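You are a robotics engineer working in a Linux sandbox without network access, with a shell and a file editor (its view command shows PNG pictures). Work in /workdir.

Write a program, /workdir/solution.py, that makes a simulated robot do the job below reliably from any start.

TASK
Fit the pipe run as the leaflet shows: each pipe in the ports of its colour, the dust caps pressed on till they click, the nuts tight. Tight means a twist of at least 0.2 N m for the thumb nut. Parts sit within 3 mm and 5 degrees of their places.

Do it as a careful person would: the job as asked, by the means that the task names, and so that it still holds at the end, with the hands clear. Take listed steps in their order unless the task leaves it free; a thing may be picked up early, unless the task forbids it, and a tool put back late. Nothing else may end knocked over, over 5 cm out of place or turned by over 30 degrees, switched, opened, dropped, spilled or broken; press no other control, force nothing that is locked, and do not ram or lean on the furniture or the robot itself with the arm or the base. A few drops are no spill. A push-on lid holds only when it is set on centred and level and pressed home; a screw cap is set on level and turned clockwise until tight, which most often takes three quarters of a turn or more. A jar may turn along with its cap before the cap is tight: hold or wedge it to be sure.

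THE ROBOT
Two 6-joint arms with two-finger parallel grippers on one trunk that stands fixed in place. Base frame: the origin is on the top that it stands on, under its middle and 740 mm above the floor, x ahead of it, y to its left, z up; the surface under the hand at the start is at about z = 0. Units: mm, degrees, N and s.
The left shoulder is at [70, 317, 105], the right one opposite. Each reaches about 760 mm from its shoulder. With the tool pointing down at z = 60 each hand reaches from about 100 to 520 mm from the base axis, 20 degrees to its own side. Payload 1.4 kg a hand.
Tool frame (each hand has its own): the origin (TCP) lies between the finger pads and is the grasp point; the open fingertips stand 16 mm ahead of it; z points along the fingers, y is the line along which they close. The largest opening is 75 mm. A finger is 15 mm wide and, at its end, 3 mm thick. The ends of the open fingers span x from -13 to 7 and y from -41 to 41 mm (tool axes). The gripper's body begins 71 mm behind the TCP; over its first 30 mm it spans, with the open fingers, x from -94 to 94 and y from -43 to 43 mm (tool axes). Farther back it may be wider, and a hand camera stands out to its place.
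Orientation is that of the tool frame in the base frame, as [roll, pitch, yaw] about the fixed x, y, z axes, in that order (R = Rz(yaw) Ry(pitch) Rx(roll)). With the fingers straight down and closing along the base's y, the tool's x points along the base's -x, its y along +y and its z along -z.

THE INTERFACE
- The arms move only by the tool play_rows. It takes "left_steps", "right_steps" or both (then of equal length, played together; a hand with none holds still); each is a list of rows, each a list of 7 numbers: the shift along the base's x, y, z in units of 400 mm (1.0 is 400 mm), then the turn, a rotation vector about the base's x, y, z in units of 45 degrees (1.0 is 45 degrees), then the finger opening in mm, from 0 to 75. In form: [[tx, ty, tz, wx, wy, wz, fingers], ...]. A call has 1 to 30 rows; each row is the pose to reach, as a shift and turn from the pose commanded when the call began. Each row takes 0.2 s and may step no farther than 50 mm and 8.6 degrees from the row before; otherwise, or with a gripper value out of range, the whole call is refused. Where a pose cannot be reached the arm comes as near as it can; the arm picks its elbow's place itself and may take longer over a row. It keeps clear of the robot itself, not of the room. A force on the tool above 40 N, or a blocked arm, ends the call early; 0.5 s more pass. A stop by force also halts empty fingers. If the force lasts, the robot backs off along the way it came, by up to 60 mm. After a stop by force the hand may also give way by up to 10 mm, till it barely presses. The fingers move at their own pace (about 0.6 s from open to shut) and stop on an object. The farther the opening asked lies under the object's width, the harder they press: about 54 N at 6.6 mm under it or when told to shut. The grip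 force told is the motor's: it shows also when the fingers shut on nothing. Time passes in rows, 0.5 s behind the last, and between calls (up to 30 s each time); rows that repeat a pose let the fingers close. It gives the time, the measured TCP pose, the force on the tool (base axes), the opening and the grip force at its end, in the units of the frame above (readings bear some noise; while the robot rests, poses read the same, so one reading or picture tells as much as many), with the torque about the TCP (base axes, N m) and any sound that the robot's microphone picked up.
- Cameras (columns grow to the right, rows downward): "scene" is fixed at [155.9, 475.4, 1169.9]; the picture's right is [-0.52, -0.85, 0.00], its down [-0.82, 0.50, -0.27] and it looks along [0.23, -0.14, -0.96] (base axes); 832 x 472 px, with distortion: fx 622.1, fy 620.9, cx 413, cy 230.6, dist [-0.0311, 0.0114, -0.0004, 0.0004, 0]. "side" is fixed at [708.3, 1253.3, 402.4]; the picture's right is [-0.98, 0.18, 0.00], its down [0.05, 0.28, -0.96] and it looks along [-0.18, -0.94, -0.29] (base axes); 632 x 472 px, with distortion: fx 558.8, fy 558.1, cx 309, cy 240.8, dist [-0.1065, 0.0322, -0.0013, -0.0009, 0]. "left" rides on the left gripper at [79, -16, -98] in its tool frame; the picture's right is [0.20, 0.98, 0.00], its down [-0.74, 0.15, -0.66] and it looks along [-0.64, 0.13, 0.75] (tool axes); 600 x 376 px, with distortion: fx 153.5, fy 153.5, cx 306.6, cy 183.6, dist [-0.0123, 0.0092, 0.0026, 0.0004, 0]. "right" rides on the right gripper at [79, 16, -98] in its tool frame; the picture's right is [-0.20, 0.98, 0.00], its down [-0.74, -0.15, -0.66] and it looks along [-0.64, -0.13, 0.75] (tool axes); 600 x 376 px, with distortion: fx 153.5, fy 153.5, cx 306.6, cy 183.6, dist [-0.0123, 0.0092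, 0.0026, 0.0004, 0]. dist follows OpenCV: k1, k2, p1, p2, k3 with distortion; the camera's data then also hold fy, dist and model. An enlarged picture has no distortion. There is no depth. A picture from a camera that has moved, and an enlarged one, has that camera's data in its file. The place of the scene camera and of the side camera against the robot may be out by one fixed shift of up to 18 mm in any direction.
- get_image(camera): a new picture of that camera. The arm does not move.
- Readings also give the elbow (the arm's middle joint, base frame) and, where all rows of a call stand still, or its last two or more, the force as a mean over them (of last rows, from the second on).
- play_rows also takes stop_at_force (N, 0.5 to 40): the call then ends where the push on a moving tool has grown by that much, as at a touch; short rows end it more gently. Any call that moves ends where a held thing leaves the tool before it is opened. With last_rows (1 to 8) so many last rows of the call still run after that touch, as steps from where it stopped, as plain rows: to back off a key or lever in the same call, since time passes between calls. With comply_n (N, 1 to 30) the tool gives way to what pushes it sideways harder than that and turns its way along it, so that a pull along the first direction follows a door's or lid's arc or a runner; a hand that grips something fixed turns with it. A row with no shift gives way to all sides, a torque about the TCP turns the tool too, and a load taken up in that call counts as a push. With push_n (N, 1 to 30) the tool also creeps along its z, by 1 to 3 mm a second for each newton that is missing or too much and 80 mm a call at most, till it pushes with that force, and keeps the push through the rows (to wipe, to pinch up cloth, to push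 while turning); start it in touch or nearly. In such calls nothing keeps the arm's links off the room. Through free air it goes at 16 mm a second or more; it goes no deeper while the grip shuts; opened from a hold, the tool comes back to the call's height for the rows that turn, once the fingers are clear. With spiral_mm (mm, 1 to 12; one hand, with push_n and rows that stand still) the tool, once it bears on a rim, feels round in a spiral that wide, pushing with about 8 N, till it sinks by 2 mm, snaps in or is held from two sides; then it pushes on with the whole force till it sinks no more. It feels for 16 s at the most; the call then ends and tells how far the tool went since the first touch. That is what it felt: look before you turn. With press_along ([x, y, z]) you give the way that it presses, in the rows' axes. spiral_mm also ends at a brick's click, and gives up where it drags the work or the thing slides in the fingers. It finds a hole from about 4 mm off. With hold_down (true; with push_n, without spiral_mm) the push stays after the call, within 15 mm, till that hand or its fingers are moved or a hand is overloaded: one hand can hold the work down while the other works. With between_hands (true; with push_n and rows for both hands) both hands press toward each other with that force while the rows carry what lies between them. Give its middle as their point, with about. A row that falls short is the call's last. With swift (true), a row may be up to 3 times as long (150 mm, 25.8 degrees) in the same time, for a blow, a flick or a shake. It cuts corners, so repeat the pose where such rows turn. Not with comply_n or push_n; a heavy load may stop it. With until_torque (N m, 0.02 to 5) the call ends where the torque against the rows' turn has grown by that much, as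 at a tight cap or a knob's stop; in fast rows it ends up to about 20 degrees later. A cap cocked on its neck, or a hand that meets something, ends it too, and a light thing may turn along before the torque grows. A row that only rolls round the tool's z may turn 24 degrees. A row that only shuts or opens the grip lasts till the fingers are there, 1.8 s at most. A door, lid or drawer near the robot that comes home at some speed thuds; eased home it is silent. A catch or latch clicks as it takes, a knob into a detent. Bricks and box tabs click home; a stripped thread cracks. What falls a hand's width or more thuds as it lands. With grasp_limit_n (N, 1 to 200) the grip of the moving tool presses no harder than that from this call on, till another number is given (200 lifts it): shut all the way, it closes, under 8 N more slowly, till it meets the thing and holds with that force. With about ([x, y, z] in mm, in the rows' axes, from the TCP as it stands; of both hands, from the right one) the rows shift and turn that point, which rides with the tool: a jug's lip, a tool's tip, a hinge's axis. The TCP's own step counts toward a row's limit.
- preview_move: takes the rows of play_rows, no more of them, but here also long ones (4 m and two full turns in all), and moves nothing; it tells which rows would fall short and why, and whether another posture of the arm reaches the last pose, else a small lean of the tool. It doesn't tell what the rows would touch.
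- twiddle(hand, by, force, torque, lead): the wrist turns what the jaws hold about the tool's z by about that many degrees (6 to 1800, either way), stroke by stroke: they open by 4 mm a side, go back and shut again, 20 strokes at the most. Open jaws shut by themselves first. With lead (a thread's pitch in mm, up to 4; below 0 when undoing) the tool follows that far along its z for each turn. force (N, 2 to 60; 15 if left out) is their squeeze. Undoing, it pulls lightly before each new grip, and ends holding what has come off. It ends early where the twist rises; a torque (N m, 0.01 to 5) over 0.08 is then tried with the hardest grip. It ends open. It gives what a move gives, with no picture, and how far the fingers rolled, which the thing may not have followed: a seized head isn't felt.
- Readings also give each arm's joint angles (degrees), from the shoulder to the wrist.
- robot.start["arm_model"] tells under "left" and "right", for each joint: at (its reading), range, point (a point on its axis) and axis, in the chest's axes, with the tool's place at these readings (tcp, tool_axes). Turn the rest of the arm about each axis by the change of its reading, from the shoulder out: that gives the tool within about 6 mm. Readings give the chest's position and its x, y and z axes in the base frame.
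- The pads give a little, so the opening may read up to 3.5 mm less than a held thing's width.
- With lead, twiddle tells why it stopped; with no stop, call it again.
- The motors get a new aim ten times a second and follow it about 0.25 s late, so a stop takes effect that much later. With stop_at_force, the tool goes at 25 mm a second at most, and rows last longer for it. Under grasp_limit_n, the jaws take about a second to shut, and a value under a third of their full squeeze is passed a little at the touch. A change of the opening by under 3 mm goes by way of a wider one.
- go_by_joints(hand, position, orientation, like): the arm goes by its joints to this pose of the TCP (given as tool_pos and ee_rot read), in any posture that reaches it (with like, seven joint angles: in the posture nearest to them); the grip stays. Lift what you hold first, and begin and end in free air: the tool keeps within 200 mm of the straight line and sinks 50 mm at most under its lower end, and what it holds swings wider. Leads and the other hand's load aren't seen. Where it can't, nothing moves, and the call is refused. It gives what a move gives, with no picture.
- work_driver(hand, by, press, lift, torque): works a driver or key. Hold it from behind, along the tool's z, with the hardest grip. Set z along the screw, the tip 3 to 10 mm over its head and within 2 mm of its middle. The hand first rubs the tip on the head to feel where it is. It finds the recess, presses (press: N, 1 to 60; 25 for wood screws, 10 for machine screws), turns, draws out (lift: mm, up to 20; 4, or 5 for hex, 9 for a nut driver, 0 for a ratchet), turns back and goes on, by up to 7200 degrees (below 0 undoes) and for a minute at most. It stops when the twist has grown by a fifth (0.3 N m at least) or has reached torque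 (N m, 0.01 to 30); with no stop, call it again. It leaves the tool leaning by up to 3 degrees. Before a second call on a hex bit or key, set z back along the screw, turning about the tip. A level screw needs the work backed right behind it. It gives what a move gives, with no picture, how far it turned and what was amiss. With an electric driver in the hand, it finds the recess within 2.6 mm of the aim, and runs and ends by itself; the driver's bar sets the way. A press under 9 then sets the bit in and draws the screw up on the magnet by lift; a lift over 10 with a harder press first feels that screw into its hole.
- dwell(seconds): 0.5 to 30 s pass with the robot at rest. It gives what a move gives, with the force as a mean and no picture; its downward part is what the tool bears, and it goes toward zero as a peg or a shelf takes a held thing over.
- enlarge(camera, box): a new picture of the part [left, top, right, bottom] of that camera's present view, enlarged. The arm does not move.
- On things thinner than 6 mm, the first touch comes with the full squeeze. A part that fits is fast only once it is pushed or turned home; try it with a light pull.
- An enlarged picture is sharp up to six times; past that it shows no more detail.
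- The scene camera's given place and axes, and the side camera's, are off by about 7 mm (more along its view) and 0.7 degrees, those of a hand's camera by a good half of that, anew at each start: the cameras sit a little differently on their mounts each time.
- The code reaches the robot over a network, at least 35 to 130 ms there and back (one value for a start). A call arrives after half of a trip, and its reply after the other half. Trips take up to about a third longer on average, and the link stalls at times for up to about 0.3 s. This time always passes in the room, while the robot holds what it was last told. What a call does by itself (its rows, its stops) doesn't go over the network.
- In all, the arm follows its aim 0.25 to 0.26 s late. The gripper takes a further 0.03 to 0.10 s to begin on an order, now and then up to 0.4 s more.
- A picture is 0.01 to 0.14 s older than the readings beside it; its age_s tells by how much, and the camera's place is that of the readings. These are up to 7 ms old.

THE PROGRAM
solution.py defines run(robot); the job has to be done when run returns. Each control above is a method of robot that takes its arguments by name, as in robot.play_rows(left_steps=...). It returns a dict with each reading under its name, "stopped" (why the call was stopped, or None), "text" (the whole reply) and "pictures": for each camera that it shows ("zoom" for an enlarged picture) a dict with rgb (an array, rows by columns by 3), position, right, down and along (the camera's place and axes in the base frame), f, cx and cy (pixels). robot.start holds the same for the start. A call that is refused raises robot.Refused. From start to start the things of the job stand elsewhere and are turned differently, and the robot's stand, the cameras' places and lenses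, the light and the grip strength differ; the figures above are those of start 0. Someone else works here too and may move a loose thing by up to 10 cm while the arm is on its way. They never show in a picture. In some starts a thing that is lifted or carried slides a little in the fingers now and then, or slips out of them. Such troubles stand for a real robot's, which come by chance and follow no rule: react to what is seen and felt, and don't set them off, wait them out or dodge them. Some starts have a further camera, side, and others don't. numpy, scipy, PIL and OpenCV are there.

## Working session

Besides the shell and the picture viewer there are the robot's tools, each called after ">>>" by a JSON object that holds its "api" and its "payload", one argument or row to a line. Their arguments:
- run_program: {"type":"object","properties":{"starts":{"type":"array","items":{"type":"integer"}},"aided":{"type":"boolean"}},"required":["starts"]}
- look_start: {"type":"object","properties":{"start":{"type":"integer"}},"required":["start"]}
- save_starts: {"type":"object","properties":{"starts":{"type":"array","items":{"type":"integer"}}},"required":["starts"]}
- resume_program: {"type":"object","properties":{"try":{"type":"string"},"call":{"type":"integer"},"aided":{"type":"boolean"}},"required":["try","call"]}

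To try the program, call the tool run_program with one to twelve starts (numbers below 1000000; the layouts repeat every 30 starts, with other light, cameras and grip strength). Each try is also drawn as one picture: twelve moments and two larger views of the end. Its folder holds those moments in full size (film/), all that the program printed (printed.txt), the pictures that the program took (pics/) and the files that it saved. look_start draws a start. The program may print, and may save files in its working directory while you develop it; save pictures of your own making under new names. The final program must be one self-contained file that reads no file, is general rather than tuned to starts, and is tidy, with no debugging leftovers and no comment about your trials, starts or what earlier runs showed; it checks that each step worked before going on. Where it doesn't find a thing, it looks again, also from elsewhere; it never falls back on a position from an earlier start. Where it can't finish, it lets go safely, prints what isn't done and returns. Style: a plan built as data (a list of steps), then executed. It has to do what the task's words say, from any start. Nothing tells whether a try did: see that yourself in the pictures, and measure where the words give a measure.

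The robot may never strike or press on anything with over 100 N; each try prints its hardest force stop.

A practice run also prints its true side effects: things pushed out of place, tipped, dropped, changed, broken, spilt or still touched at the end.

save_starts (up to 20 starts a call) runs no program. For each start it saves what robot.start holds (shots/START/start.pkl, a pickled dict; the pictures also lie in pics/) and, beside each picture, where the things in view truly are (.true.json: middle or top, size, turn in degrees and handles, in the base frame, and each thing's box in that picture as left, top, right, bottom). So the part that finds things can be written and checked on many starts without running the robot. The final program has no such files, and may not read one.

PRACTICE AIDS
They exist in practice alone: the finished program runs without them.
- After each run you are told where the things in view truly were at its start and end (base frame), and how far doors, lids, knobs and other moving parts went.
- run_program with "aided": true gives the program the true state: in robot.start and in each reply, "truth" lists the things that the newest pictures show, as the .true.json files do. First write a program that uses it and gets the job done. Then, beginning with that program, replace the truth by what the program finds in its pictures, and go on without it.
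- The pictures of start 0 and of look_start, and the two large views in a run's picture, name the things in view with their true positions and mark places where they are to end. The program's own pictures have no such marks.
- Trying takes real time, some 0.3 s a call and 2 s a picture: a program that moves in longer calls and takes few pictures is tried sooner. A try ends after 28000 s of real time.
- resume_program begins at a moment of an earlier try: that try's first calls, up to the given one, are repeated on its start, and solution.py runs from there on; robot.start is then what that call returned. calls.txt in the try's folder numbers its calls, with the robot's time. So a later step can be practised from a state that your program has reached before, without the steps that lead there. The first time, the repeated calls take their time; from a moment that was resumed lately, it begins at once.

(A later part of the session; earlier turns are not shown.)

```bash
cd /workdir && wc -l src/*.py && ls
```

```text
   164 src/a_geom.py
   409 src/b_vision.py
   311 src/c_models.py
   126 src/d_world.py
   133 src/e_space.py
   218 src/f_arm.py
   247 src/g_see.py
   214 src/g_seek.py
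   239 src/h_plan.py
   506 src/i_skills.py
    99 src/y_dbg.py
    36 src/z_run.py
  2702 total
build.py
cal.pkl
cal2_0.pkl
cal2_11.pkl
cal2_13.pkl
cal2_18.pkl
cal2_2.pkl
cams.pkl
dev.py
e2.py
e3.py
e4.py
e5.py
e6.py
e7.py
e8.py
e9.py
ed.py
ex.py
exams.pkl
finger.pkl
geo0.py
mock.py
mont.py
mv.py
p1.py
p2.py
p3.py
p4.py
p5.py
p6.py
p7.py
pics
runs
shots
solution.py
src
src_013
src_014
start0
t1.py
t10.py
t11.py
t12.py
t13.py
t14.py
t15.py
t16.py
t17.py
t18.py
t19.py
t2.py
t20.py
t21.py
t22.py
t23.py
t24.py
t25.py
t26.py
t27.py
t28.py
t29.py
t3.py
t30.py
t31.py
t32.py
t33.py
t34.py
t35.py
t36.py
t37.py
t38.py
t39.py
t4.py
t40.py
t41.py
t42.py
t43.py
t44.py
t45.py
t46.py
t47.py
t48.py
t49.py
t5.py
t50.py
t51.py
t52.py
t6.py
t7.py
t8.py
t9.py
truth.py
v
view.py
```

```bash
cd /workdir && cat src/z_run.py && cat src/g_seek.py
```

```text
# ---------------------------------------------------------------- the job

PLAN = [
    ("press the dust caps on", cap_seats(), Handling.click_on),
    ("lay the black blocks", block_seats("black"), Handling.push_on),
    ("plug in the short pipes", pipe_seats("yellow", "blue", "red"), Handling.push_on),
    ("lay the brown blocks", block_seats("brown"), Handling.push_on),
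    ("plug in the long pipes", pipe_seats("purple", "green"), Handling.push_on),
    ("lay the cream blocks", block_seats("cream"), Handling.push_on),
    ("tighten the thumb nuts", nut_seats(), Handling.screw_on),
]


def run(robot):
    robot = Counted(robot)  #dbg
    todo = [(name, seat, skill) for name, seats, skill in PLAN for seat in seats]
    fitter = Fitter(robot, [seat.kind for _, seat, _ in todo])
    if RESUME:  #dbg
        fitter = dbg_load(RESUME, robot); del todo[:len(todo) - fitter.left]; fitter.get_bearings = fitter.find_parts = lambda: None  #dbg
    try:
        fitter.get_bearings()
        fitter.find_parts()
        while todo:
            fitter.left = len(todo); vars(fitter).pop("get_bearings", 0); vars(fitter).pop("find_parts", 0); dbg_snap(fitter, f"{19 - len(todo)} {todo[0][1].kind.name}")  #dbg
            _, seat, skill = todo[0]
            fitter.fill(seat, skill)
            todo.pop(0)
    except Trouble as trouble:
        print(f"Stopped, since {trouble}.")
    except Exception:  #dbg
        print(traceback.format_exc()[-400:]); dbg_save(); return  #dbg
    fitter.stand_back()
    print("Not done: " + "; ".join(dict.fromkeys(name for name, _, _ in todo)) + "." if todo else "The pipe run is fitted.")
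    print(19 - len(todo), DBG["t"], DBG["pics"], round(time.time() - DBG["wall"]), sum("TROUBLE" in l for l in DBG["lines"])); dbg_save()  #dbg


# ---------------------------------------------------------------- finding a part that may lie anywhere and any way up

VOXEL = 4.0
ROUND_TURNS = [turn((0, 0, yaw)) @ turn((0, tilt, 0))
               for tilt, step in ((0, 360), (45, 60), (90, 30), (135, 60), (180, 360)) for yaw in range(0, 360, step)]


class Trace(View):
    """A view with, for every other pixel, how far it shows a kind's colour where nothing known accounts for that."""

    def __init__(self, picture, camera, others, screens, gain, kind):
        super().__init__(picture, camera, others)
        self.kind, self.eye, (columns, rows) = kind, camera[:3, 3], picture.size // 2
        rays = picture.rays(2.0 * np.stack(np.meshgrid(np.arange(columns), np.arange(rows)), -1) + 0.5)
        depth, expected = cast(others, self.eye, unit(rays) @ camera[:3, :3].T)
        depth, rgb = np.minimum(depth, 2000), cv2.resize(picture.rgb, (columns, rows), interpolation=cv2.INTER_AREA) * gain
        self.points = self.eye + (depth[:, None] - 12) * unit(rays) @ camera[:3, :3].T
        self.areas = (2 * depth / picture.focal[0]) ** 2 / np.linalg.norm(rays, axis=1) ** 3
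        margin = np.ones((1 + 2 * int(np.ceil(2.0 / np.sqrt(np.median(self.areas)))),) * 2)
        free = cv2.resize(picture.uncovered(camera, screens), (columns, rows), interpolation=cv2.INTER_NEAREST)
        shown, telling = 0.0, 0.0
        for colour in np.outer(kind.shades, kind.colour):
            usable = cv2.erode(free * (np.nan_to_num(likeness(expected, colour), nan=1.0) < 0.1).reshape(rows, columns), margin)
            shown, telling = np.maximum(shown, usable * likeness(rgb, colour)), np.maximum(telling, usable)
        self.layers = np.dstack([shown, telling, depth.reshape(rows, columns)]).astype(np.float32)

    def leads(self):
        """The middles of the patches of colour that are large enough."""
        index = np.nonzero(self.layers[..., 0].ravel() > 0.5)[0]
        stride = 1 + len(index) // 1200
        points, areas = self.points[index[::stride]], self.areas[index[::stride]] * stride
        apart = np.linalg.norm(points[:, None, :2] - points[:, :2], axis=-1)
        near, found = apart < self.kind.high[0] + 10, []
        while len(found) < 6 and (near @ areas).max(initial=0) > 0.15 * self.kind.area:
            patch = near[(near @ areas).argmax()] * areas
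            found.append((patch @ points / patch.sum(), patch.sum() / self.kind.area))
            areas = areas * (patch == 0)
        return found

    def votes(self, points):
        """How far the colour shows at each of the points, and whether this view can tell."""
        uv = (self.picture.pixels(place(inv(self.camera), points)) - 0.5) / 2
        shown, telling, depth = np.moveaxis(sample(self.layers, uv), -1, 0)
        telling = (telling > 0.9) & (depth > np.linalg.norm(points - self.eye, axis=-1))
        return shown * telling, telling


def rough_poses(traces, kind, at, radius):
    """Poses, turned every way that is still open, that put a part where the views agree on its colour."""
    ticks = np.arange(-radius, radius, VOXEL)
    grid = np.stack(np.meshgrid(at[0] + ticks, at[1] + ticks, np.arange(2.0, 135.0, VOXEL), indexing="ij"), -1)
    shown, telling = np.sum([trace.votes(grid.reshape(len(ticks), -1, 3)) for trace in traces], 0)
    evidence = ndimage.gaussian_filter(((shown / np.maximum(telling, 2)) ** 2).reshape(grid.shape[:3]), 1.3 if kind.round else 0.9)
    dbg("evidence", evidence.max())  #dbg
    if evidence.max() < 0.08:
        return []
    if kind.round:
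        middle, turns = grid.reshape(-1, 3)[evidence.argmax()], ROUND_TURNS
    else:
        likely = grid[evidence > 0.4 * evidence.max()]
        first, second = likely[np.random.default_rng(0).integers(len(likely), size=(2, 500))]
        axes = unit(second - first + 1e-3)
        middles = first[:, None] + axes[:, None] * np.arange(-kind.high[0], kind.high[0], 3.0)[:, None]

        def mean_at(places):
            points = middles[:, :, None] + axes[:, None, None] * np.unique(places)[:, None]
            return ndimage.map_coordinates(evidence, np.moveaxis(points - grid[0, 0, 0], -1, 0) / VOXEL, order=1).mean(-1)
        score = mean_at(kind.inner[:, 0]) - 0.8 * mean_at(kind.outer[np.abs(kind.outer[:, 1]) < 10, 0])
        line, step = np.unravel_index(score.argmax(), score.shape)
        middle, side = middles[line, step], unit(np.cross(UP, axes[line]) + 1e-6)
        turns = [np.c_[axes[line], side, np.cross(axes[line], side)] @ turn((roll, 0, 0)) for roll in range(0, 360, 30)]
    poses = [pose(middle - R @ kind.middle, R) for R in turns]
    return [T for T in poses if kind.lowest(T) > -14]


def aligned(views, solids, T):
    """The views, with each camera moved by the few millimetres that bring its picture onto a body at this pose."""
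    slack = spread_of(1.2, 1.2, 1.2, 0.1, 0.3, 0.3)
    return [View(view.picture, T @ inv(fit_body([view], solids, T, slack, tries=1).pose) @ view.camera, view.others) for view in views]


def clearances(kind, T, supports):
    """Points all over a part at this pose, and how far each is from the bench or the nearest of these obstacles."""
    points = place(T, kind.rim)
    return points, np.minimum(points[:, 2], supports.distances(points).min(0))


def landings(kind, T, supports):
    """The pose, and where it ends when lowered onto the next thing or onto the bench, as far as these differ."""
    low = T
    for _ in range(6):
        low = raised(low, -max(0.0, clearances(kind, low, supports)[1].min() + 1.5))
    return list({round(kind.lowest(each) / 8): each for each in (T, low, kind.grounded(T))}.values())


def is_steady(kind, T, supports):
    """Whether a part at this pose rests on something with its centre over it. Only an upright part can stand in a hole."""
    points, gaps = clearances(kind, T, supports)
    borne = ((points[gaps < 4] - points.mean(0))[:, :2] @ ring(1.0).T).max(0, initial=-9).min() > -1
    return borne and (gaps.min() > -6 or tilt_of(T) < 10)


def fit_anyhow(traces, kind, at, radius):
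    """The pose that the views show best for a part that lies any way up near this point, or None."""
    supports = Obstacles([(solids, T, 0.0) for solids, T in traces[-1].others])

    def merit(fit):
        likely = 0.94 + 0.04 * is_steady(kind, fit.pose, supports) + 0.02 * (abs(wrap(tilt_of(fit.pose), 90)) < 8)
        return fit.count * (likely * fit.support - 0.2) if kind.lowest(fit.pose) > -7 else -np.inf
    about_middle = carry_over(pose(kind.middle))
    spread = about_middle @ (spread_of(3.5, 3.5, 3.5, 10, 10, 0.01) if kind.round else spread_of(7, 3, 3, 10, 2, 2)) @ about_middle.T
    poses = rough_poses(traces, kind, at, radius)
    if kind.stand and poses:
        bar = fit_body(traces, kind.solids[BAR], poses[0], spread_of(6, 2.5, 2.5, 0.01, 2, 2)).pose
        views = aligned(traces, kind.solids[BAR], bar)
        bar = fit_body(views, kind.solids[BAR], bar, spread, start=bar).pose
        poses = [bar @ pose(R=turn((roll + np.degrees(np.arctan2(-bar[2, 1], bar[2, 2])), 0, 0))) for roll in range(0, 360, 10)]
        fits = [fit_body(views, kind.solids, T, spread_of(0.3, 0.3, 0.3, 3, 0.1, 0.1), tries=1) for T in poses if kind.lowest(T) > -16]
    else:
        poses = [each for T in poses for each in landings(kind, T, supports)]
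        fits = sorted((fit_body(traces, kind.details, T, spread, tries=2) for T in poses), key=merit)[-3:]
        over = pose(kind.middle, turn((180, 0, 0))) @ pose(-kind.middle)
        poses = [fit.pose @ flip for fit in fits for flip in (np.eye(4), over)]
        fits = [fit_body(aligned(traces, kind.details, T), kind.details, T, spread, start=T) for T in poses]
    dbg("anyhow", " ".join(f"{merit(f):.0f}/{f.support:.2f}/{tilt_of(f.pose):.0f}" for f in sorted(fits, key=merit)[::-1][:5]))  #dbg
    return max((fit for fit in fits if merit(fit) > 0), key=merit, default=None)


def settled(kind, T):
    """A part's pose as it rests, and whether that is flat on the bench. A round part's spin is dropped."""
    if kind.round:
        side = unit(np.cross(UP, T[:3, 2]) + (0.0, 1e-4, 0.0))
        T = pose(T[:3, 3], np.c_[np.cross(side, T[:3, 2]), side, T[:3, 2]])
    flat = kind.tipped(T)
    on_bench = np.linalg.norm(place(flat, kind.rim) - place(T, kind.rim), axis=1).max() < 4.5
    return (flat if on_bench else T), on_bench


class Seeker(Lookout):
    """Finds parts that have been dropped, knocked over or moved."""

    def trace(self, arm, picture, kind):
        screens = self.scene.robot_solids(arm) + [(LEAFLET.solids, self.leaflet.where())]
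        return dbg_trace(self, arm, Trace(picture, arm.camera(), self.scene.in_view(arm), screens, arm.gain, kind))  #dbg
        return Trace(picture, arm.camera(), self.scene.in_view(arm), screens, arm.gain, kind)

    def vantage_points(self, thing, at, radius):
        """An arm and four free postures in which its camera sees all within radius of a point, each from another side."""
        targets, best, most = at + np.c_[np.vstack([ring(3, 3), ring(0.5 * radius, 6)]), np.zeros(9)], (None, []), 0.0
        known = [(t.kind.solids, t.where()) for t in self.scene.things if t is not thing and t.kind is not ROOM]
        for arm in self.arms:
            space, to_tool, found = Space(self.scene, arm, arm.width), inv(arm.camera()) @ arm.where(), []
            for _ in range(900):
                R = turn(self.chance.uniform(0, 360) * UP) @ turn(self.chance.normal(0, (20, 20, 0))) @ TOOL_DOWN @ to_tool[:3, :3].T
                way = -R @ unit(arm.lens.rays(self.chance.uniform((130, 45), (470, 190)))[0])
                distance = self.chance.uniform(150, 280) + radius / 2
                tool = pose(at + distance * way, R) @ to_tool
                q = arm.joints(tool)
                if len(found) < 70 and way[2] > 0.5 and tool[2, 3] > at[2] + 75 and joint_room(q) > 5 and space.gap(q) > 18:
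                    rays = targets - at - distance * way
                    depth = cast(known + self.scene.robot_solids(arm, q), at + distance * way, unit(rays))[0]
                    seen = np.mean(depth > np.linalg.norm(rays, axis=1) - 12)
                    found.append((q, way, seen ** 2 * np.exp(-((way[2] - 0.8) / 0.3) ** 2) / distance))
            if len(found) > 3:
                postures, ways, worths = (np.array(column) for column in zip(*found))
                chosen, total = [], 0.0
                for _ in range(4):
                    chosen.append(worths.argmax())
                    total += worths.max() * (1.0 if np.abs(arm.q - arm.rest).max() > 3 else 0.75)
                    worths = worths * np.minimum(np.linalg.norm(ways - ways[chosen[-1]], axis=1), 1.0)
                if total > most:
                    best, most = (arm, sorted(postures[chosen], key=lambda q: q[5])), total
        return best

    def circle(self, thing, at, radius):
        """Goes round a point. Gives the arm and a picture of all within radius of it, from each side."""
        arm, postures = self.vantage_points(thing, at, radius)
        for q in postures:
            self.travel(arm, q)
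            self.forget(thing)
            self.check_furniture(arm)
            yield arm, self.wide_view(arm, [arm.window(at + radius * np.c_[ring(1.0), np.tile((-0.2, 0.3), 6)])])

    def examine(self, thing, at):
        """Looks at a place from all round, and again at what seems to be the thing. Notes how it lies if it is there."""
        kind, radius, traces = thing.kind, 1.3 * thing.kind.high[0] + 28, []
        for least in (0.25, 0.44):
            traces += [self.trace(arm, picture, kind) for arm, (picture,) in self.circle(thing, at, radius)]
            fit = fit_anyhow(traces, kind, at, radius) if traces else None
            dbg_examine(self, thing, traces, at, radius, fit)  #dbg
            if fit is None or fit.support < least or fit.count < 20 * len(traces):
                return False
            at = place(fit.pose, kind.middle)
        T, on_bench = settled(kind, fit.pose)
        self.scene.put(thing, T, None, kind.lying(T, spread_of(3, 3, 0.3, 0.3, 0.3, 3) if on_bench else spread_of(3, 3, 2, 2, 2, 3)))
        thing.examined = True
        return True

    def seek(self, thing):
        """Looks for a part around where it was last thought to be, and then all over the bench."""
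        kind, tried = thing.kind, []
        last = np.r_[thing.where()[:2, 3], 15.0]
        for arm, pictures in itertools.chain(self.circle(thing, last, 170.0), self.scan(last, 250.0)):
            self.forget(thing)
            leads = [lead for picture in pictures for lead in self.trace(arm, picture, kind).leads() if self.on_bench(lead[0])]
            dbg("leads", kind.name, " ".join(f"{at[:2].round()}{size:.2f}" for at, size in leads))  #dbg
            for at, _ in sorted(leads, key=lambda lead: np.linalg.norm(lead[0] - last) / 150 + abs(np.log(lead[1])))[:2]:
                if len(tried) < 12 and all(np.linalg.norm(at - other) > 20 + kind.high[0] / 4 for other in tried):
                    tried.append(at)
                    if self.examine(thing, at):
                        return
        self.forget(thing)
```

```bash
cd /workdir && cat src/g_see.py && cat src/h_plan.py
```

```text
# ---------------------------------------------------------------- looking

SCAN_POSTURES = np.array([(-25, 85, 85, 45, -100), (-25, 85, 85, -45, 100)], float)
QUARTERS = [(0, 0, 300, 188), (300, 0, 600, 188), (0, 188, 300, 376), (300, 188, 600, 376)]
FINGER_WINDOW = (210, 120, 410, 246)


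def resting_spread(kind, T, shift, yaw, scale=1.0):
    """How a thing that rests at about this pose may lie, with its terms scaled. A pipe may stand in the tray or astride the plate."""
    standing = kind.stand and tilt_of(T) < 30
    return kind.lying(T, spread_of(shift, shift, *((8, 2.5, 4) if standing else (0.3, 0.1, 0.1)), yaw) * scale)


class Lookout:
    """Moves the arms about and looks at things with the hand cameras."""

    def __init__(self, robot, kinds):
        self.arms = [Arm(robot, hand) for hand in SIDE]
        self.scene = Scene(self.arms)
        self.fixture, self.tray, self.leaflet = (Thing(kind, np.eye(4)) for kind in (FIXTURE, TRAY, LEAFLET))
        self.parts = [Thing(kind, np.eye(4)) for kind in kinds]
        self.chance = np.random.default_rng(0)

    def held_by(self, arm):
        return next((thing for thing in self.scene.things if thing.parent is arm), None)

    def travel(self, arm, q):
        """Takes the arm to these readings by a free way, once the other arm is at rest."""
        for other in self.arms:
            if other is not arm and np.abs(other.q - other.rest).max() > 3:
                self.go_round(other, other.rest)
        self.go_round(arm, q)

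    def go_round(self, arm, q):
        held = self.held_by(arm)
        load = None if held is None else place_balls(held.pose, held.kind.balls)
        space = Space(self.scene, arm, arm.width, load=load)
        out, into = space.gate(arm.q), space.gate(q)
        way = space.route(out, into)
        if out is not arm.q:
            arm.follow([out], SLOW)
        arm.follow(way)
        if into is not q:
            arm.follow([q], SLOW)

    def share_of(self, arm, picture, points, colour, but=None):
        """How far the picture shows this colour at those of the points that nothing hides, and how many of them these are."""
        camera = arm.camera()
        uv, rays = picture.pixels(place(inv(camera), points)), points - camera[:3, 3]
        depth = cast(self.scene.in_view(arm, but), camera[:3, 3], unit(rays))[0]
        seen = picture.inside(uv) & (depth > np.linalg.norm(rays, axis=1) - 3)
        like = likeness(sample(picture.rgb, uv[None])[0] * arm.gain, colour)
        return (like * seen).sum() / max(1, seen.sum()), seen.mean()

    def shows(self, arm, picture, thing, T):
        """Whether the thing's colour fills its outline at this pose, and ends there."""
        kind = thing.kind
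        if kind.colour is None:
            return True
        for colour in np.outer(kind.shades, kind.colour):
            within, around = (self.share_of(arm, picture, kind.lifted(T, p), colour, thing) for p in (kind.inner, kind.outer))
            dbg("shows", kind.name, within, around)  #dbg
            if within[1] > 0.3 and within[0] - around[0] > 0.3:
                return True
        return False

    def snap(self, arm, thing, points=None):
        """A close picture of the thing, or of these points, wide enough for what is uncertain."""
        self.scene.drift(arm)
        H = self.scene.sensitivity(arm, thing)
        slack = 2 + 2 * np.sqrt(np.trace((H @ self.scene.cover @ H.T)[:3, :3]) / 3)
        return arm.picture(arm.window(thing.kind.around(thing.where(), slack) if points is None else points))

    def correct(self, arm, thing, picture, least=0.4, sure=0.0):
        """Corrects what is known by how the picture shows the thing, and tells whether it does.

        The edges' support must reach least. Where it is less than sure, the colour must be right too."""
        fit = self.scene.measure(arm, thing, picture)
        seen = fit.support >= least and fit.count >= 8 and (fit.support >= sure or self.shows(arm, picture, thing, fit.pose))
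        dbg_fit("correct", self, arm, thing, [picture], fit, seen)  #dbg
        if seen:
            self.scene.accept(arm, thing, fit)
        return seen

    def check_camera(self, arm):
        """Finds how the camera sits on its mount, from the fingers' outline."""
        for opening in (OPEN, 20.0):
            arm.set_grip(opening)
            fingers = Thing(Kind("fingers", gripper_solids(arm.width)), np.eye(4), arm)
            if not self.correct(arm, fingers, arm.picture(FINGER_WINDOW), 0.3):
                raise Trouble(f"the {arm.hand} camera does not show the fingers")

    def wide_view(self, arm, windows):
        self.scene.drift(arm)
        pictures = [arm.picture(window) for window in windows]
        gains = [gain for gain in (picture.white_gain() for picture in pictures) if gain is not None]
        if gains:
            arm.gain = np.median(gains, 0)
        return pictures

    def sightings(self, arm, pictures, kind, count):
        """Poses at which a thing of this kind seems to stand, leaving out what is known to be something else."""
        beneath = (FIXTURE, TRAY, ROOM) if kind.stand else (ROOM,)
        known = [(t.kind.solids, t.where()) for t in self.scene.things if t.kind not in beneath and (t.kind is not kind or t.parent)]
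        masks = [p.uncovered(arm.camera(), known + self.scene.robot_solids(arm)) for p in pictures]
        return match_pattern(pictures, masks, arm.camera(), arm.gain, kind, count)

    def identify(self, arm, thing, T):
        """Looks closely at a pose where the thing seems to stand, and notes it there if it does."""
        kind = thing.kind
        picture = arm.picture(arm.window(kind.around(T, 14)))
        views = [self.scene.view(arm, picture)]
        spread = resting_spread(kind, T, 4, 2.5) + spread_of(0, 0, 1, 0.3, 0.3, 0) * (60 if kind is FIXTURE else 6)
        if kind is FIXTURE:
            fits = [fit_body(views, kind.solids, T @ half, spread) for half in kind.turns]
            colours = [self.port_colours(arm, picture, fit.pose) for fit in fits]
            fit, seen = fits[np.argmax(colours)], max(colours) > 0.1 + 2 * min(colours)
        else:
            fit = fit_body(views, kind.solids, T, spread)
            seen = self.shows(arm, picture, thing, fit.pose)
            if seen and kind.stand:
                legs = fit_details(views, kind.solids[LEGS], kind.solids, fit.pose)
                dbg("legs", legs.support, legs.count)  #dbg
                seen = legs.support > 0.3 and place(fit.pose, kind.tips)[:, 2].min() > -12
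        seen = seen and fit.support > 0.4 and fit.count > 10
        dbg_fit("identify", self, arm, thing, [picture], fit, seen, T)  #dbg
        if seen:
            upright = flat_pose(*fit.pose[:2, 3], kind.stand, yaw_of(fit.pose))
            self.scene.put(thing, upright, None, resting_spread(kind, upright, 40, 10))
            self.scene.accept(arm, thing, self.scene.measure(arm, thing, picture, start=fit.pose))
        return seen

    def port_colours(self, arm, picture, T):
        """How well the rings around the ports have their colours with the plate at this pose."""
        shares = []
        for colour, (x, y) in PORTS.items():
            points = np.vstack([np.c_[ring(9.4) + (end * x, y), np.full(12, PORT_TOP + 0.3)] for end in (-1, 1)])
            shares.append(self.share_of(arm, picture, place(T, points), RGB[colour])[0])
        dbg("ports", np.array(shares))  #dbg
        return np.mean(shares)

    def find_fixture(self):
        """Looks all round with the arms drawn in, since the walls are not known until the base plate is."""
        starts = [arm.q[0] for arm in self.arms]
        for swing in (0, -45, 45, -90, 90):
            for arm, start in zip(self.arms, starts):
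                for posture in SCAN_POSTURES:
                    arm.follow([np.r_[np.clip(start + swing * SIDE[arm.hand], -120, 120), posture]])
                    arm.rest = arm.q
                    pictures = self.wide_view(arm, [(0, 0, 600, 376)])
                    if any(self.identify(arm, self.fixture, T) for T in self.sightings(arm, pictures, FIXTURE, 2)):
                        return
        raise Trouble("the base plate was not found")

    def get_bearings(self):
        for arm in self.arms:
            arm.anchor()
            arm.follow([np.r_[arm.q[0], HOME[1:]]])
            arm.rest = arm.q
            self.check_camera(arm)
        self.find_fixture()
        leaning = carry_over(inv(pose(R=LEAFLET_PLACE[:3, :3])))
        self.scene.put(Thing(ROOM, np.eye(4)), np.eye(4), self.fixture, np.zeros((6, 6)))
        self.scene.put(self.tray, TRAY_PLACE, self.fixture, spread_of(5, 5, 0.3, 0.1, 0.1, 1))
        self.scene.put(self.leaflet, LEAFLET_PLACE, self.fixture, leaning @ spread_of(28, 16, 1, 0.7, 0.1, 4) @ leaning.T)
        for arm in self.arms:
            space = Space(self.scene, arm, OPEN)
            rest = max((np.r_[outward * SIDE[arm.hand], posture] for posture in REST_POSTURES for outward in (90, 60, 120)), key=space.gap)
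            arm.follow(space.route(arm.q, rest))
            arm.rest = rest

    def viewpoints(self, points):
        """Free scanning postures of both arms, each with how well it shows each of the points and in which quarter."""
        tall = [(t.kind.solids, t.where()) for t in (self.leaflet,)]
        found = []
        for arm in self.arms:
            space = Space(self.scene, arm, arm.width)
            for q in (np.r_[base, posture] for base in range(-100, 101, 25) for posture in SCAN_POSTURES):
                if space.gap(q) > 20:
                    camera = arm.camera(q)
                    uv, rays = arm.lens.pixels(place(inv(camera), points)), points - camera[:3, 3]
                    free = arm.lens.uncovered(camera, tall + self.scene.robot_solids(arm, q))
                    free = sample(cv2.erode(free, np.ones((13, 13)), borderValue=0), uv[None])[0]
                    quality = free * np.clip((-unit(rays)[:, 2] - 0.55) / 0.3, 0, 1)
                    found.append((arm, q, quality, (uv[:, 0] > 300) + 2 * (uv[:, 1] > 188)))
        return found

    def on_bench(self, point):
        x, y, _ = place(inv(self.fixture.where()), point)
        return np.abs(BENCH_AREA - (x, y)).sum(1).min() < 30

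    def spot(self, arm, pictures):
        """Finds those of the missing parts that these pictures show."""
        for kind in dict.fromkeys(part.kind for part in sorted(self.missing(), key=lambda part: -part.kind.high[0])):
            alike = [part for part in self.parts if part.kind is kind]
            poses = [T for T in self.sightings(arm, pictures, kind, len(alike) + 2) if self.on_bench(T[:3, 3])]
            known = [part.where()[:2, 3] for part in alike if part in self.scene.things]
            pairs = sorted((np.linalg.norm(T[:2, 3] - at), i, j) for i, T in enumerate(poses) for j, at in enumerate(known))
            matched = {}
            for distance, i, j in pairs:
                if distance < 40 and i not in matched and j not in matched.values():
                    matched[i] = j
            for i, T in enumerate(poses):
                wanted = [part for part in alike if part not in self.scene.things]
                if wanted and i not in matched:
                    self.identify(arm, wanted[0], T)

    def missing(self):
        return [part for part in self.parts if part not in self.scene.things]

    def forget(self, part):
        part.pose, part.parent = part.where(), None
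        if part in self.scene.things:
            self.scene.drop(part)

    def scan(self, centre, reach):
        """Looks over the bench from one viewpoint after another, first within reach of centre. Gives the arm and its pictures."""
        points = place(self.fixture.where(), np.c_[BENCH_AREA, np.full(len(BENCH_AREA), 10.0)])
        need = 0.01 + np.exp(-0.5 * (np.linalg.norm(points[:, :2] - centre[:2], axis=1) / reach) ** 2)
        options = self.viewpoints(points)
        for _ in range(min(14, len(options))):
            gains = [need @ quality / (250 + np.abs(q - arm.q).max()) for arm, q, quality, _ in options]
            arm, q, quality, quarter = options.pop(int(np.argmax(gains)))
            self.travel(arm, q)
            self.check_furniture(arm)
            worth = np.bincount(quarter, need * quality, 4)
            yield arm, self.wide_view(arm, [window for window, w in zip(QUARTERS, worth) if w >= 0.06 * worth.max()])
            need *= 1 - 0.85 * quality

    def survey(self):
        """Finds the parts that stand upright. The others are thought to be at the base plate, for want of a better guess."""
        for arm, pictures in self.scan(self.fixture.where()[:3, 3], 500.0):
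            self.spot(arm, pictures)
            if not self.missing():
                break
        for part in self.missing():
            part.pose = self.fixture.where()

    def check_furniture(self, arm):
        """Takes a bearing on the base plate, and on the tray and the leaflet the first time that they show well."""
        free = arm.lens.uncovered(arm.camera(), self.scene.robot_solids(arm))
        for thing in (self.fixture, self.tray, self.leaflet):
            uv = arm.lens.pixels(place(inv(arm.camera()), thing.kind.around(thing.where(), 0)))
            if not thing.fitted and sample(free, uv[None]).mean() > 0.6:
                thing.fitted = self.correct(arm, thing, self.snap(arm, thing)) and thing is not self.fixture


# ---------------------------------------------------------------- choosing how to take a thing and where to put it

LOOK_FROM, LOOK_CLOSE, LIFT, HOVER = 50.0, 20.0, 28.0, 18.0
LONGEST_STROKE, STROKE_STEP = 195.0, 7.5


class Holds:
    """Every way in which one arm could hold a thing at some poses: a cost, with extra added, for each pose and each grip.

    The hand must be able to go up by rise, to draw back by back and to turn the thing by rolls.
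    Whether there is room for that is checked only on demand."""

    def __init__(self, space, grips, poses, extra=0.0, rise=LIFT, back=LOOK_FROM, rolls=()):
        self.space, self.grips, self.poses, self.moves = space, grips, poses, (rise, back, rolls)
        self.cost = extra + np.zeros((len(poses), len(grips.poses)))
        self.checked = np.zeros(self.cost.shape, bool)
        at = np.nonzero(np.isfinite(self.cost))
        tools, corners = poses[at[0]] @ grips.poses[at[1]], space.corners
        clear = (tools[:, 2, :3] @ corners[:, :3].T + tools[:, 2, 3:] - corners[:, 3]).min(1) > -1
        self.cost[at[0][~clear], at[1][~clear]] = np.inf
        at, tools = (at[0][clear], at[1][clear]), tools[clear]
        joints = self.stages(*at)
        room, steady = joint_room(joints).min(0), np.abs(joints - joints[0]).max((0, -1)) < 90
        reach = np.linalg.norm(tools[:, :2, 3] - arm_foot(space.arm.hand)[:2], axis=-1)
        cost = np.maximum(0, 12 - room) / 4 + (reach / 400) ** 2 + np.maximum(0, 180 - reach) / 15 + np.abs(joints[0, :, 5]) / 200
        for q in space.arm.bad_postures:
            cost += 5 * (np.abs(joints - q).max(-1) < 10).any(0)
        self.cost[at] += np.where((room > 1.5) & steady, cost, np.inf)

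    def stages(self, pose_index, grip_index):
        """The readings that the arm goes through with these holds."""
        (rise, back, rolls), T, held = self.moves, self.poses[pose_index], self.grips.poses[grip_index]
        tool = T @ held
        stages = [tool, backed(tool, back / 2), backed(tool, back), raised(tool, rise / 2), raised(tool, rise)]
        return self.space.arm.joints(np.array(stages + [T @ flat_pose(0, 0, 0, roll) @ held for roll in rolls]))

    def check(self, grip_index):
        """Adds the cost of a tight fit to the best pose for this grip, and tells whether that had been done before."""
        at = self.cost[:, grip_index].argmin(), grip_index
        if self.checked[at]:
            return True
        self.checked[at], least = True, np.inf
        for q in self.stages(*at):
            fingers, bulk, floor = self.space.gaps(q)
            least = min(least, fingers, bulk, 3 * floor)
            if min(fingers, bulk) < 0.5:
                self.cost[at] = np.inf
                break
        self.cost[at] += 0.7 * max(0.0, 7 - least)
        return False


class Carry:
    """The cheapest way, if under limit, for one arm to take a thing with one of some holds and to leave it with another."""

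    def __init__(self, thing, start, end, limit=np.inf):
        self.thing, self.arm, self.grips, self.cost = thing, start.space.arm, start.grips, np.inf
        total = self.grips.costs + start.cost.min(0) + end.cost.min(0)
        while total.min() < limit:
            best = total.argmin()
            if start.check(best) and end.check(best):
                self.cost, self.grip = total[best], self.grips.poses[best]
                self.turn = thing.kind.turns[start.cost[:, best].argmin()]
                self.goal = end.poses[end.cost[:, best].argmin()]
                return
            total[best] = self.grips.costs[best] + start.cost[:, best].min() + end.cost[:, best].min()


def free_spots(space, fixture, kind, count):
    """Some upright poses on the bench with room all round, each with a cost for a part that may fall or roll there."""
    chance, found = np.random.default_rng(count), []
    points = place(fixture.where(), np.c_[BENCH_AREA, np.zeros(len(BENCH_AREA))])
    reach = np.min([np.linalg.norm(points - arm_foot(hand), axis=1) for hand in SIDE], 0)
    points = points[(reach > 170) & (reach < 470) & (BENCH_AREA[:, 1] > -270)]
    for x, y, _ in points[chance.integers(len(points), size=8 * count)]:
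        T = flat_pose(x, y, kind.stand, chance.uniform(0, 180))
        gap = space.obstacles.gap(place_balls(T, kind.balls), 80.0) if len(found) < count else 0.0
        if gap > 18:
            found.append((T, (80 - gap) / 8))
    return sorted(found, key=lambda spot: spot[1])


def spot_for_held(scene, fixture, thing, width):
    """The best pose on the bench at which the arm can let the thing go, held as it is."""
    kind, grips = thing.kind, Grips(width, LET_GO, [(inv(thing.pose), 0.0)])
    space, best, least = Space(scene, thing.parent, grips.opening, (thing,)), None, np.inf
    for T, cramped in free_spots(space, fixture, kind, 120):
        way = np.linalg.norm(T[:3, 3] - thing.where()[:3, 3]) / 200
        holds = Holds(space, grips, T @ kind.drops, kind.drop_costs[:, None] + way + cramped / 2)
        while holds.cost.min() < least:
            if holds.check(0):
                best, least = holds.poses[holds.cost.argmin()], holds.cost.min()
    if best is None:
        raise Trouble(f"no room to set the {kind.name} down")
    return best


class Planner:
    """Finds the best way to bring one thing to its seat, or with no seat out of the way, as if some others were gone."""

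    def __init__(self, scene, fixture, thing, caution, seat=None, without=()):
        self.scene, self.fixture, self.thing, self.kind, self.seat = scene, fixture, thing, thing.kind, seat
        self.caution = caution
        self.spaces = lru_cache(lambda opening: [Space(scene, arm, opening, (thing, *without), None, caution) for arm in scene.arms])
        self.neighbours = [t for t in scene.things if t.parent is None and t not in (fixture, thing, *without)]
        self.upright = np.where(self.kind.drop_costs < SPRAWL_COST, self.kind.drop_costs, np.inf)
        self.starts = self.holds_at(thing.where(), self.kind.families)
        self.ends = seat and [Holds(space, self.kind.grips, fixture.where() @ seat.pose @ self.kind.turns,
                                    np.where(self.kind.square, 0, np.inf), seat.rise + HOVER, LIFT, seat.rolls)
                              for space in self.spaces(self.kind.width + 2 * LET_GO)]
        self.direct = seat and self.cheapest(self.starts, self.ends)

    def holds_at(self, T, families):
        """The holds of each arm, first those of the first family."""
        return [Holds(space, grips, T @ self.kind.turns) for grips in families for space in self.spaces(grips.opening)]

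    def cheapest(self, starts, ends, limit=np.inf):
        return min((Carry(self.thing, start, end, limit) for start, end in zip(starts, ends)), key=lambda carry: carry.cost)

    def to_spot(self, all_starts, T, extra, limit):
        """The cheapest carry from these holds to a free spot, if under limit, with an extra cost for each way to let go there."""
        best = None
        for start in all_starts:
            wanted = extra[:, None] + start.grips.costs + start.cost.min(0) < limit
            if wanted.any():
                end = Holds(start.space, start.grips, T @ self.kind.drops, np.where(wanted, extra[:, None], np.inf))
                carry = Carry(self.thing, start, end, limit)
                if carry.cost < limit:
                    best, limit = carry, carry.cost
        return best

    def onward(self, T, carry, limit):
        """What it costs to go on from this spot after a carry to it: to the seat, or first to turn the thing further up."""
        if tilt_of(carry.goal) > 45:
            better = np.where(self.kind.drop_costs < SPRAWL_COST * round(tilt_of(carry.goal) / 90), self.kind.drop_costs, np.inf)
            carry = self.to_spot(self.holds_at(self.kind.tipped(carry.goal), self.kind.families[1:]), T, better, limit)
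            return carry.cost if carry else np.inf
        between = self.holds_at(T, [self.kind.grips])
        return self.cheapest(between, self.ends or between, limit).cost

    def relay(self):
        """The first carry of a way over a free spot, or None where that is no better than going straight."""
        first, limit = None, self.direct.cost - 7 if self.seat else np.inf
        if limit < 4 or np.isinf(self.cheapest(self.starts, self.starts).cost):
            return None
        for count, extra in ((60, self.upright), (180, self.upright), (120, self.kind.drop_costs)):
            for T, cramped in free_spots(self.starts[0].space, self.fixture, self.kind, count):
                there = self.to_spot(self.starts, T, extra + cramped * ((extra > 0) | (self.seat is None)), limit - 2)
                total = there.cost + self.onward(T, there, limit - there.cost) if there else np.inf
                if total < limit:
                    first, limit = there, total
            if np.isfinite(limit):
                break
        return first

    def near(self, thing):
        """How near another thing lies to the way that this one goes up from where it is and down onto its seat."""
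        way = [raised(self.thing.where(), by) for by in (20, 35, 50)]
        way += [raised(self.fixture.where() @ self.seat.pose, by) for by in np.linspace(0, self.seat.rise + HOVER, 8)]
        balls = np.vstack([place_balls(T, self.kind.balls) for T in way])
        return Obstacles([(thing.kind.solids, thing.where(), 0.0)]).gap(balls, 150.0)

    def hardship(self):
        """The cost of the easiest hold where the thing lies and of that at its seat; endless if the thing itself has no room."""
        if any(self.near(thing) < 1.5 for thing in self.neighbours):
            return np.inf
        return (self.cheapest(self.starts, self.starts).cost + self.cheapest(self.ends, self.ends).cost) / 2

    def clearing(self):
        """A carry that takes a neighbour out of the way, or None where that would not make things much easier."""
        def without(*others):
            return Planner(self.scene, self.fixture, self.thing, self.caution, self.seat, others).hardship()
        hardship = self.hardship()
        near = sorted((thing for thing in self.neighbours if self.near(thing) < 130), key=self.near)
        if hardship > 9 and near and without(*near) < hardship - 6:
            for thing in sorted(near, key=without):
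                carry = Planner(self.scene, self.fixture, thing, self.caution).relay()
                if carry:
                    return carry
        return None


def best_carry(scene, fixture, things, seat):
    """The carry to do now for the sake of one of these things, and whether it ends at the seat."""
    for caution in CAUTIONS:
        for planner in sorted((Planner(scene, fixture, thing, caution, seat) for thing in things), key=lambda p: p.direct.cost):
            first = planner.clearing() or planner.relay()
            dbg("plan", planner.kind.name, CAUTIONS.index(caution), "direct", planner.direct.arm.hand, planner.direct.cost, "first", first and (first.thing.kind.name, first.arm.hand, first.cost))  #dbg
            if first or np.isfinite(planner.direct.cost):
                return first or planner.direct, first is None
    raise Trouble(f"no way found to bring the {things[0].kind.name} to its place")


def best_stroke(space, kind, centre):
    """The tool's poses along the longest clockwise stroke, leaning little, that turns a nut at this pose, and its worth."""
    circle, best, most = centre @ np.array([flat_pose(0, 0, 0, -yaw) for yaw in np.arange(0, 360, STROKE_STEP)]), None, 0.0
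    for grip_pose, cost in sorted(zip(kind.grips.poses, kind.grips.costs), key=lambda each: each[1]):
        if most >= LONGEST_STROKE / (1 + cost / 3):
            break
        joints = space.arm.joints(circle @ grip_pose)
        free = np.array([joint_room(q) > 5 and space.gaps(q).min() > 3 for q in joints])
        onward = free & np.roll(free, -1) & (np.abs(np.roll(joints, -1, 0) - joints).max(1) < 20)
        behind = space.arm.joints(backed(circle @ grip_pose, LIFT))
        for first in np.nonzero(joint_room(behind) > 2)[0]:
            steps = min(np.argmin(np.r_[np.roll(onward, -first), False]), int(LONGEST_STROKE / STROKE_STEP))
            if steps * STROKE_STEP / (1 + cost / 3) > most and space.gaps(behind[first]).min() > 3:
                best, most = np.roll(circle, -first, 0)[:steps + 1] @ grip_pose, steps * STROKE_STEP / (1 + cost / 3)
    return best, most


class Seat:
    """Where a part ends up on the base plate, from how far above that it is guided, and what turns it needs room for."""

    def __init__(self, part, x, y, z, yaw, top, rolls=()):
        self.kind, self.pose, self.rolls = KINDS[part], flat_pose(x, y, z, yaw), rolls
        self.rise = top - place(self.pose, self.kind.tips)[0, 2]


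BLOCK_SEAT = {"black": PEDESTAL_TOP, "brown": PEDESTAL_TOP + 18, "cream": PEDESTAL_TOP + 42}
NUT_SEAT = BLOCK_SEAT["cream"] + BLOCK_HEIGHT["cream"]
CORNERS = [(-1, 1), (1, 1), (-1, -1), (1, -1)]


def cap_seats():
    return [Seat("cap", sx * NIPPLE[0], sy * NIPPLE[1], PORT_TOP, 0, NIPPLE_TOP) for sx, sy in CORNERS]


def block_seats(colour):
    return [Seat(colour, x, 0, BLOCK_SEAT[colour], 90, STUD_TOP) for x in (-STUD[0], STUD[0])]


def pipe_seats(*colours):
    return [Seat(c, 0, PORTS[c][1], PORT_FLOOR + pipe_height(c), 0, PORT_TOP) for c in colours]


def nut_seats():
    return [Seat("nut", sx * STUD[0], sy * STUD[1], NUT_SEAT, 0, STUD_TOP, (-30, -60)) for sx, sy in CORNERS]
```

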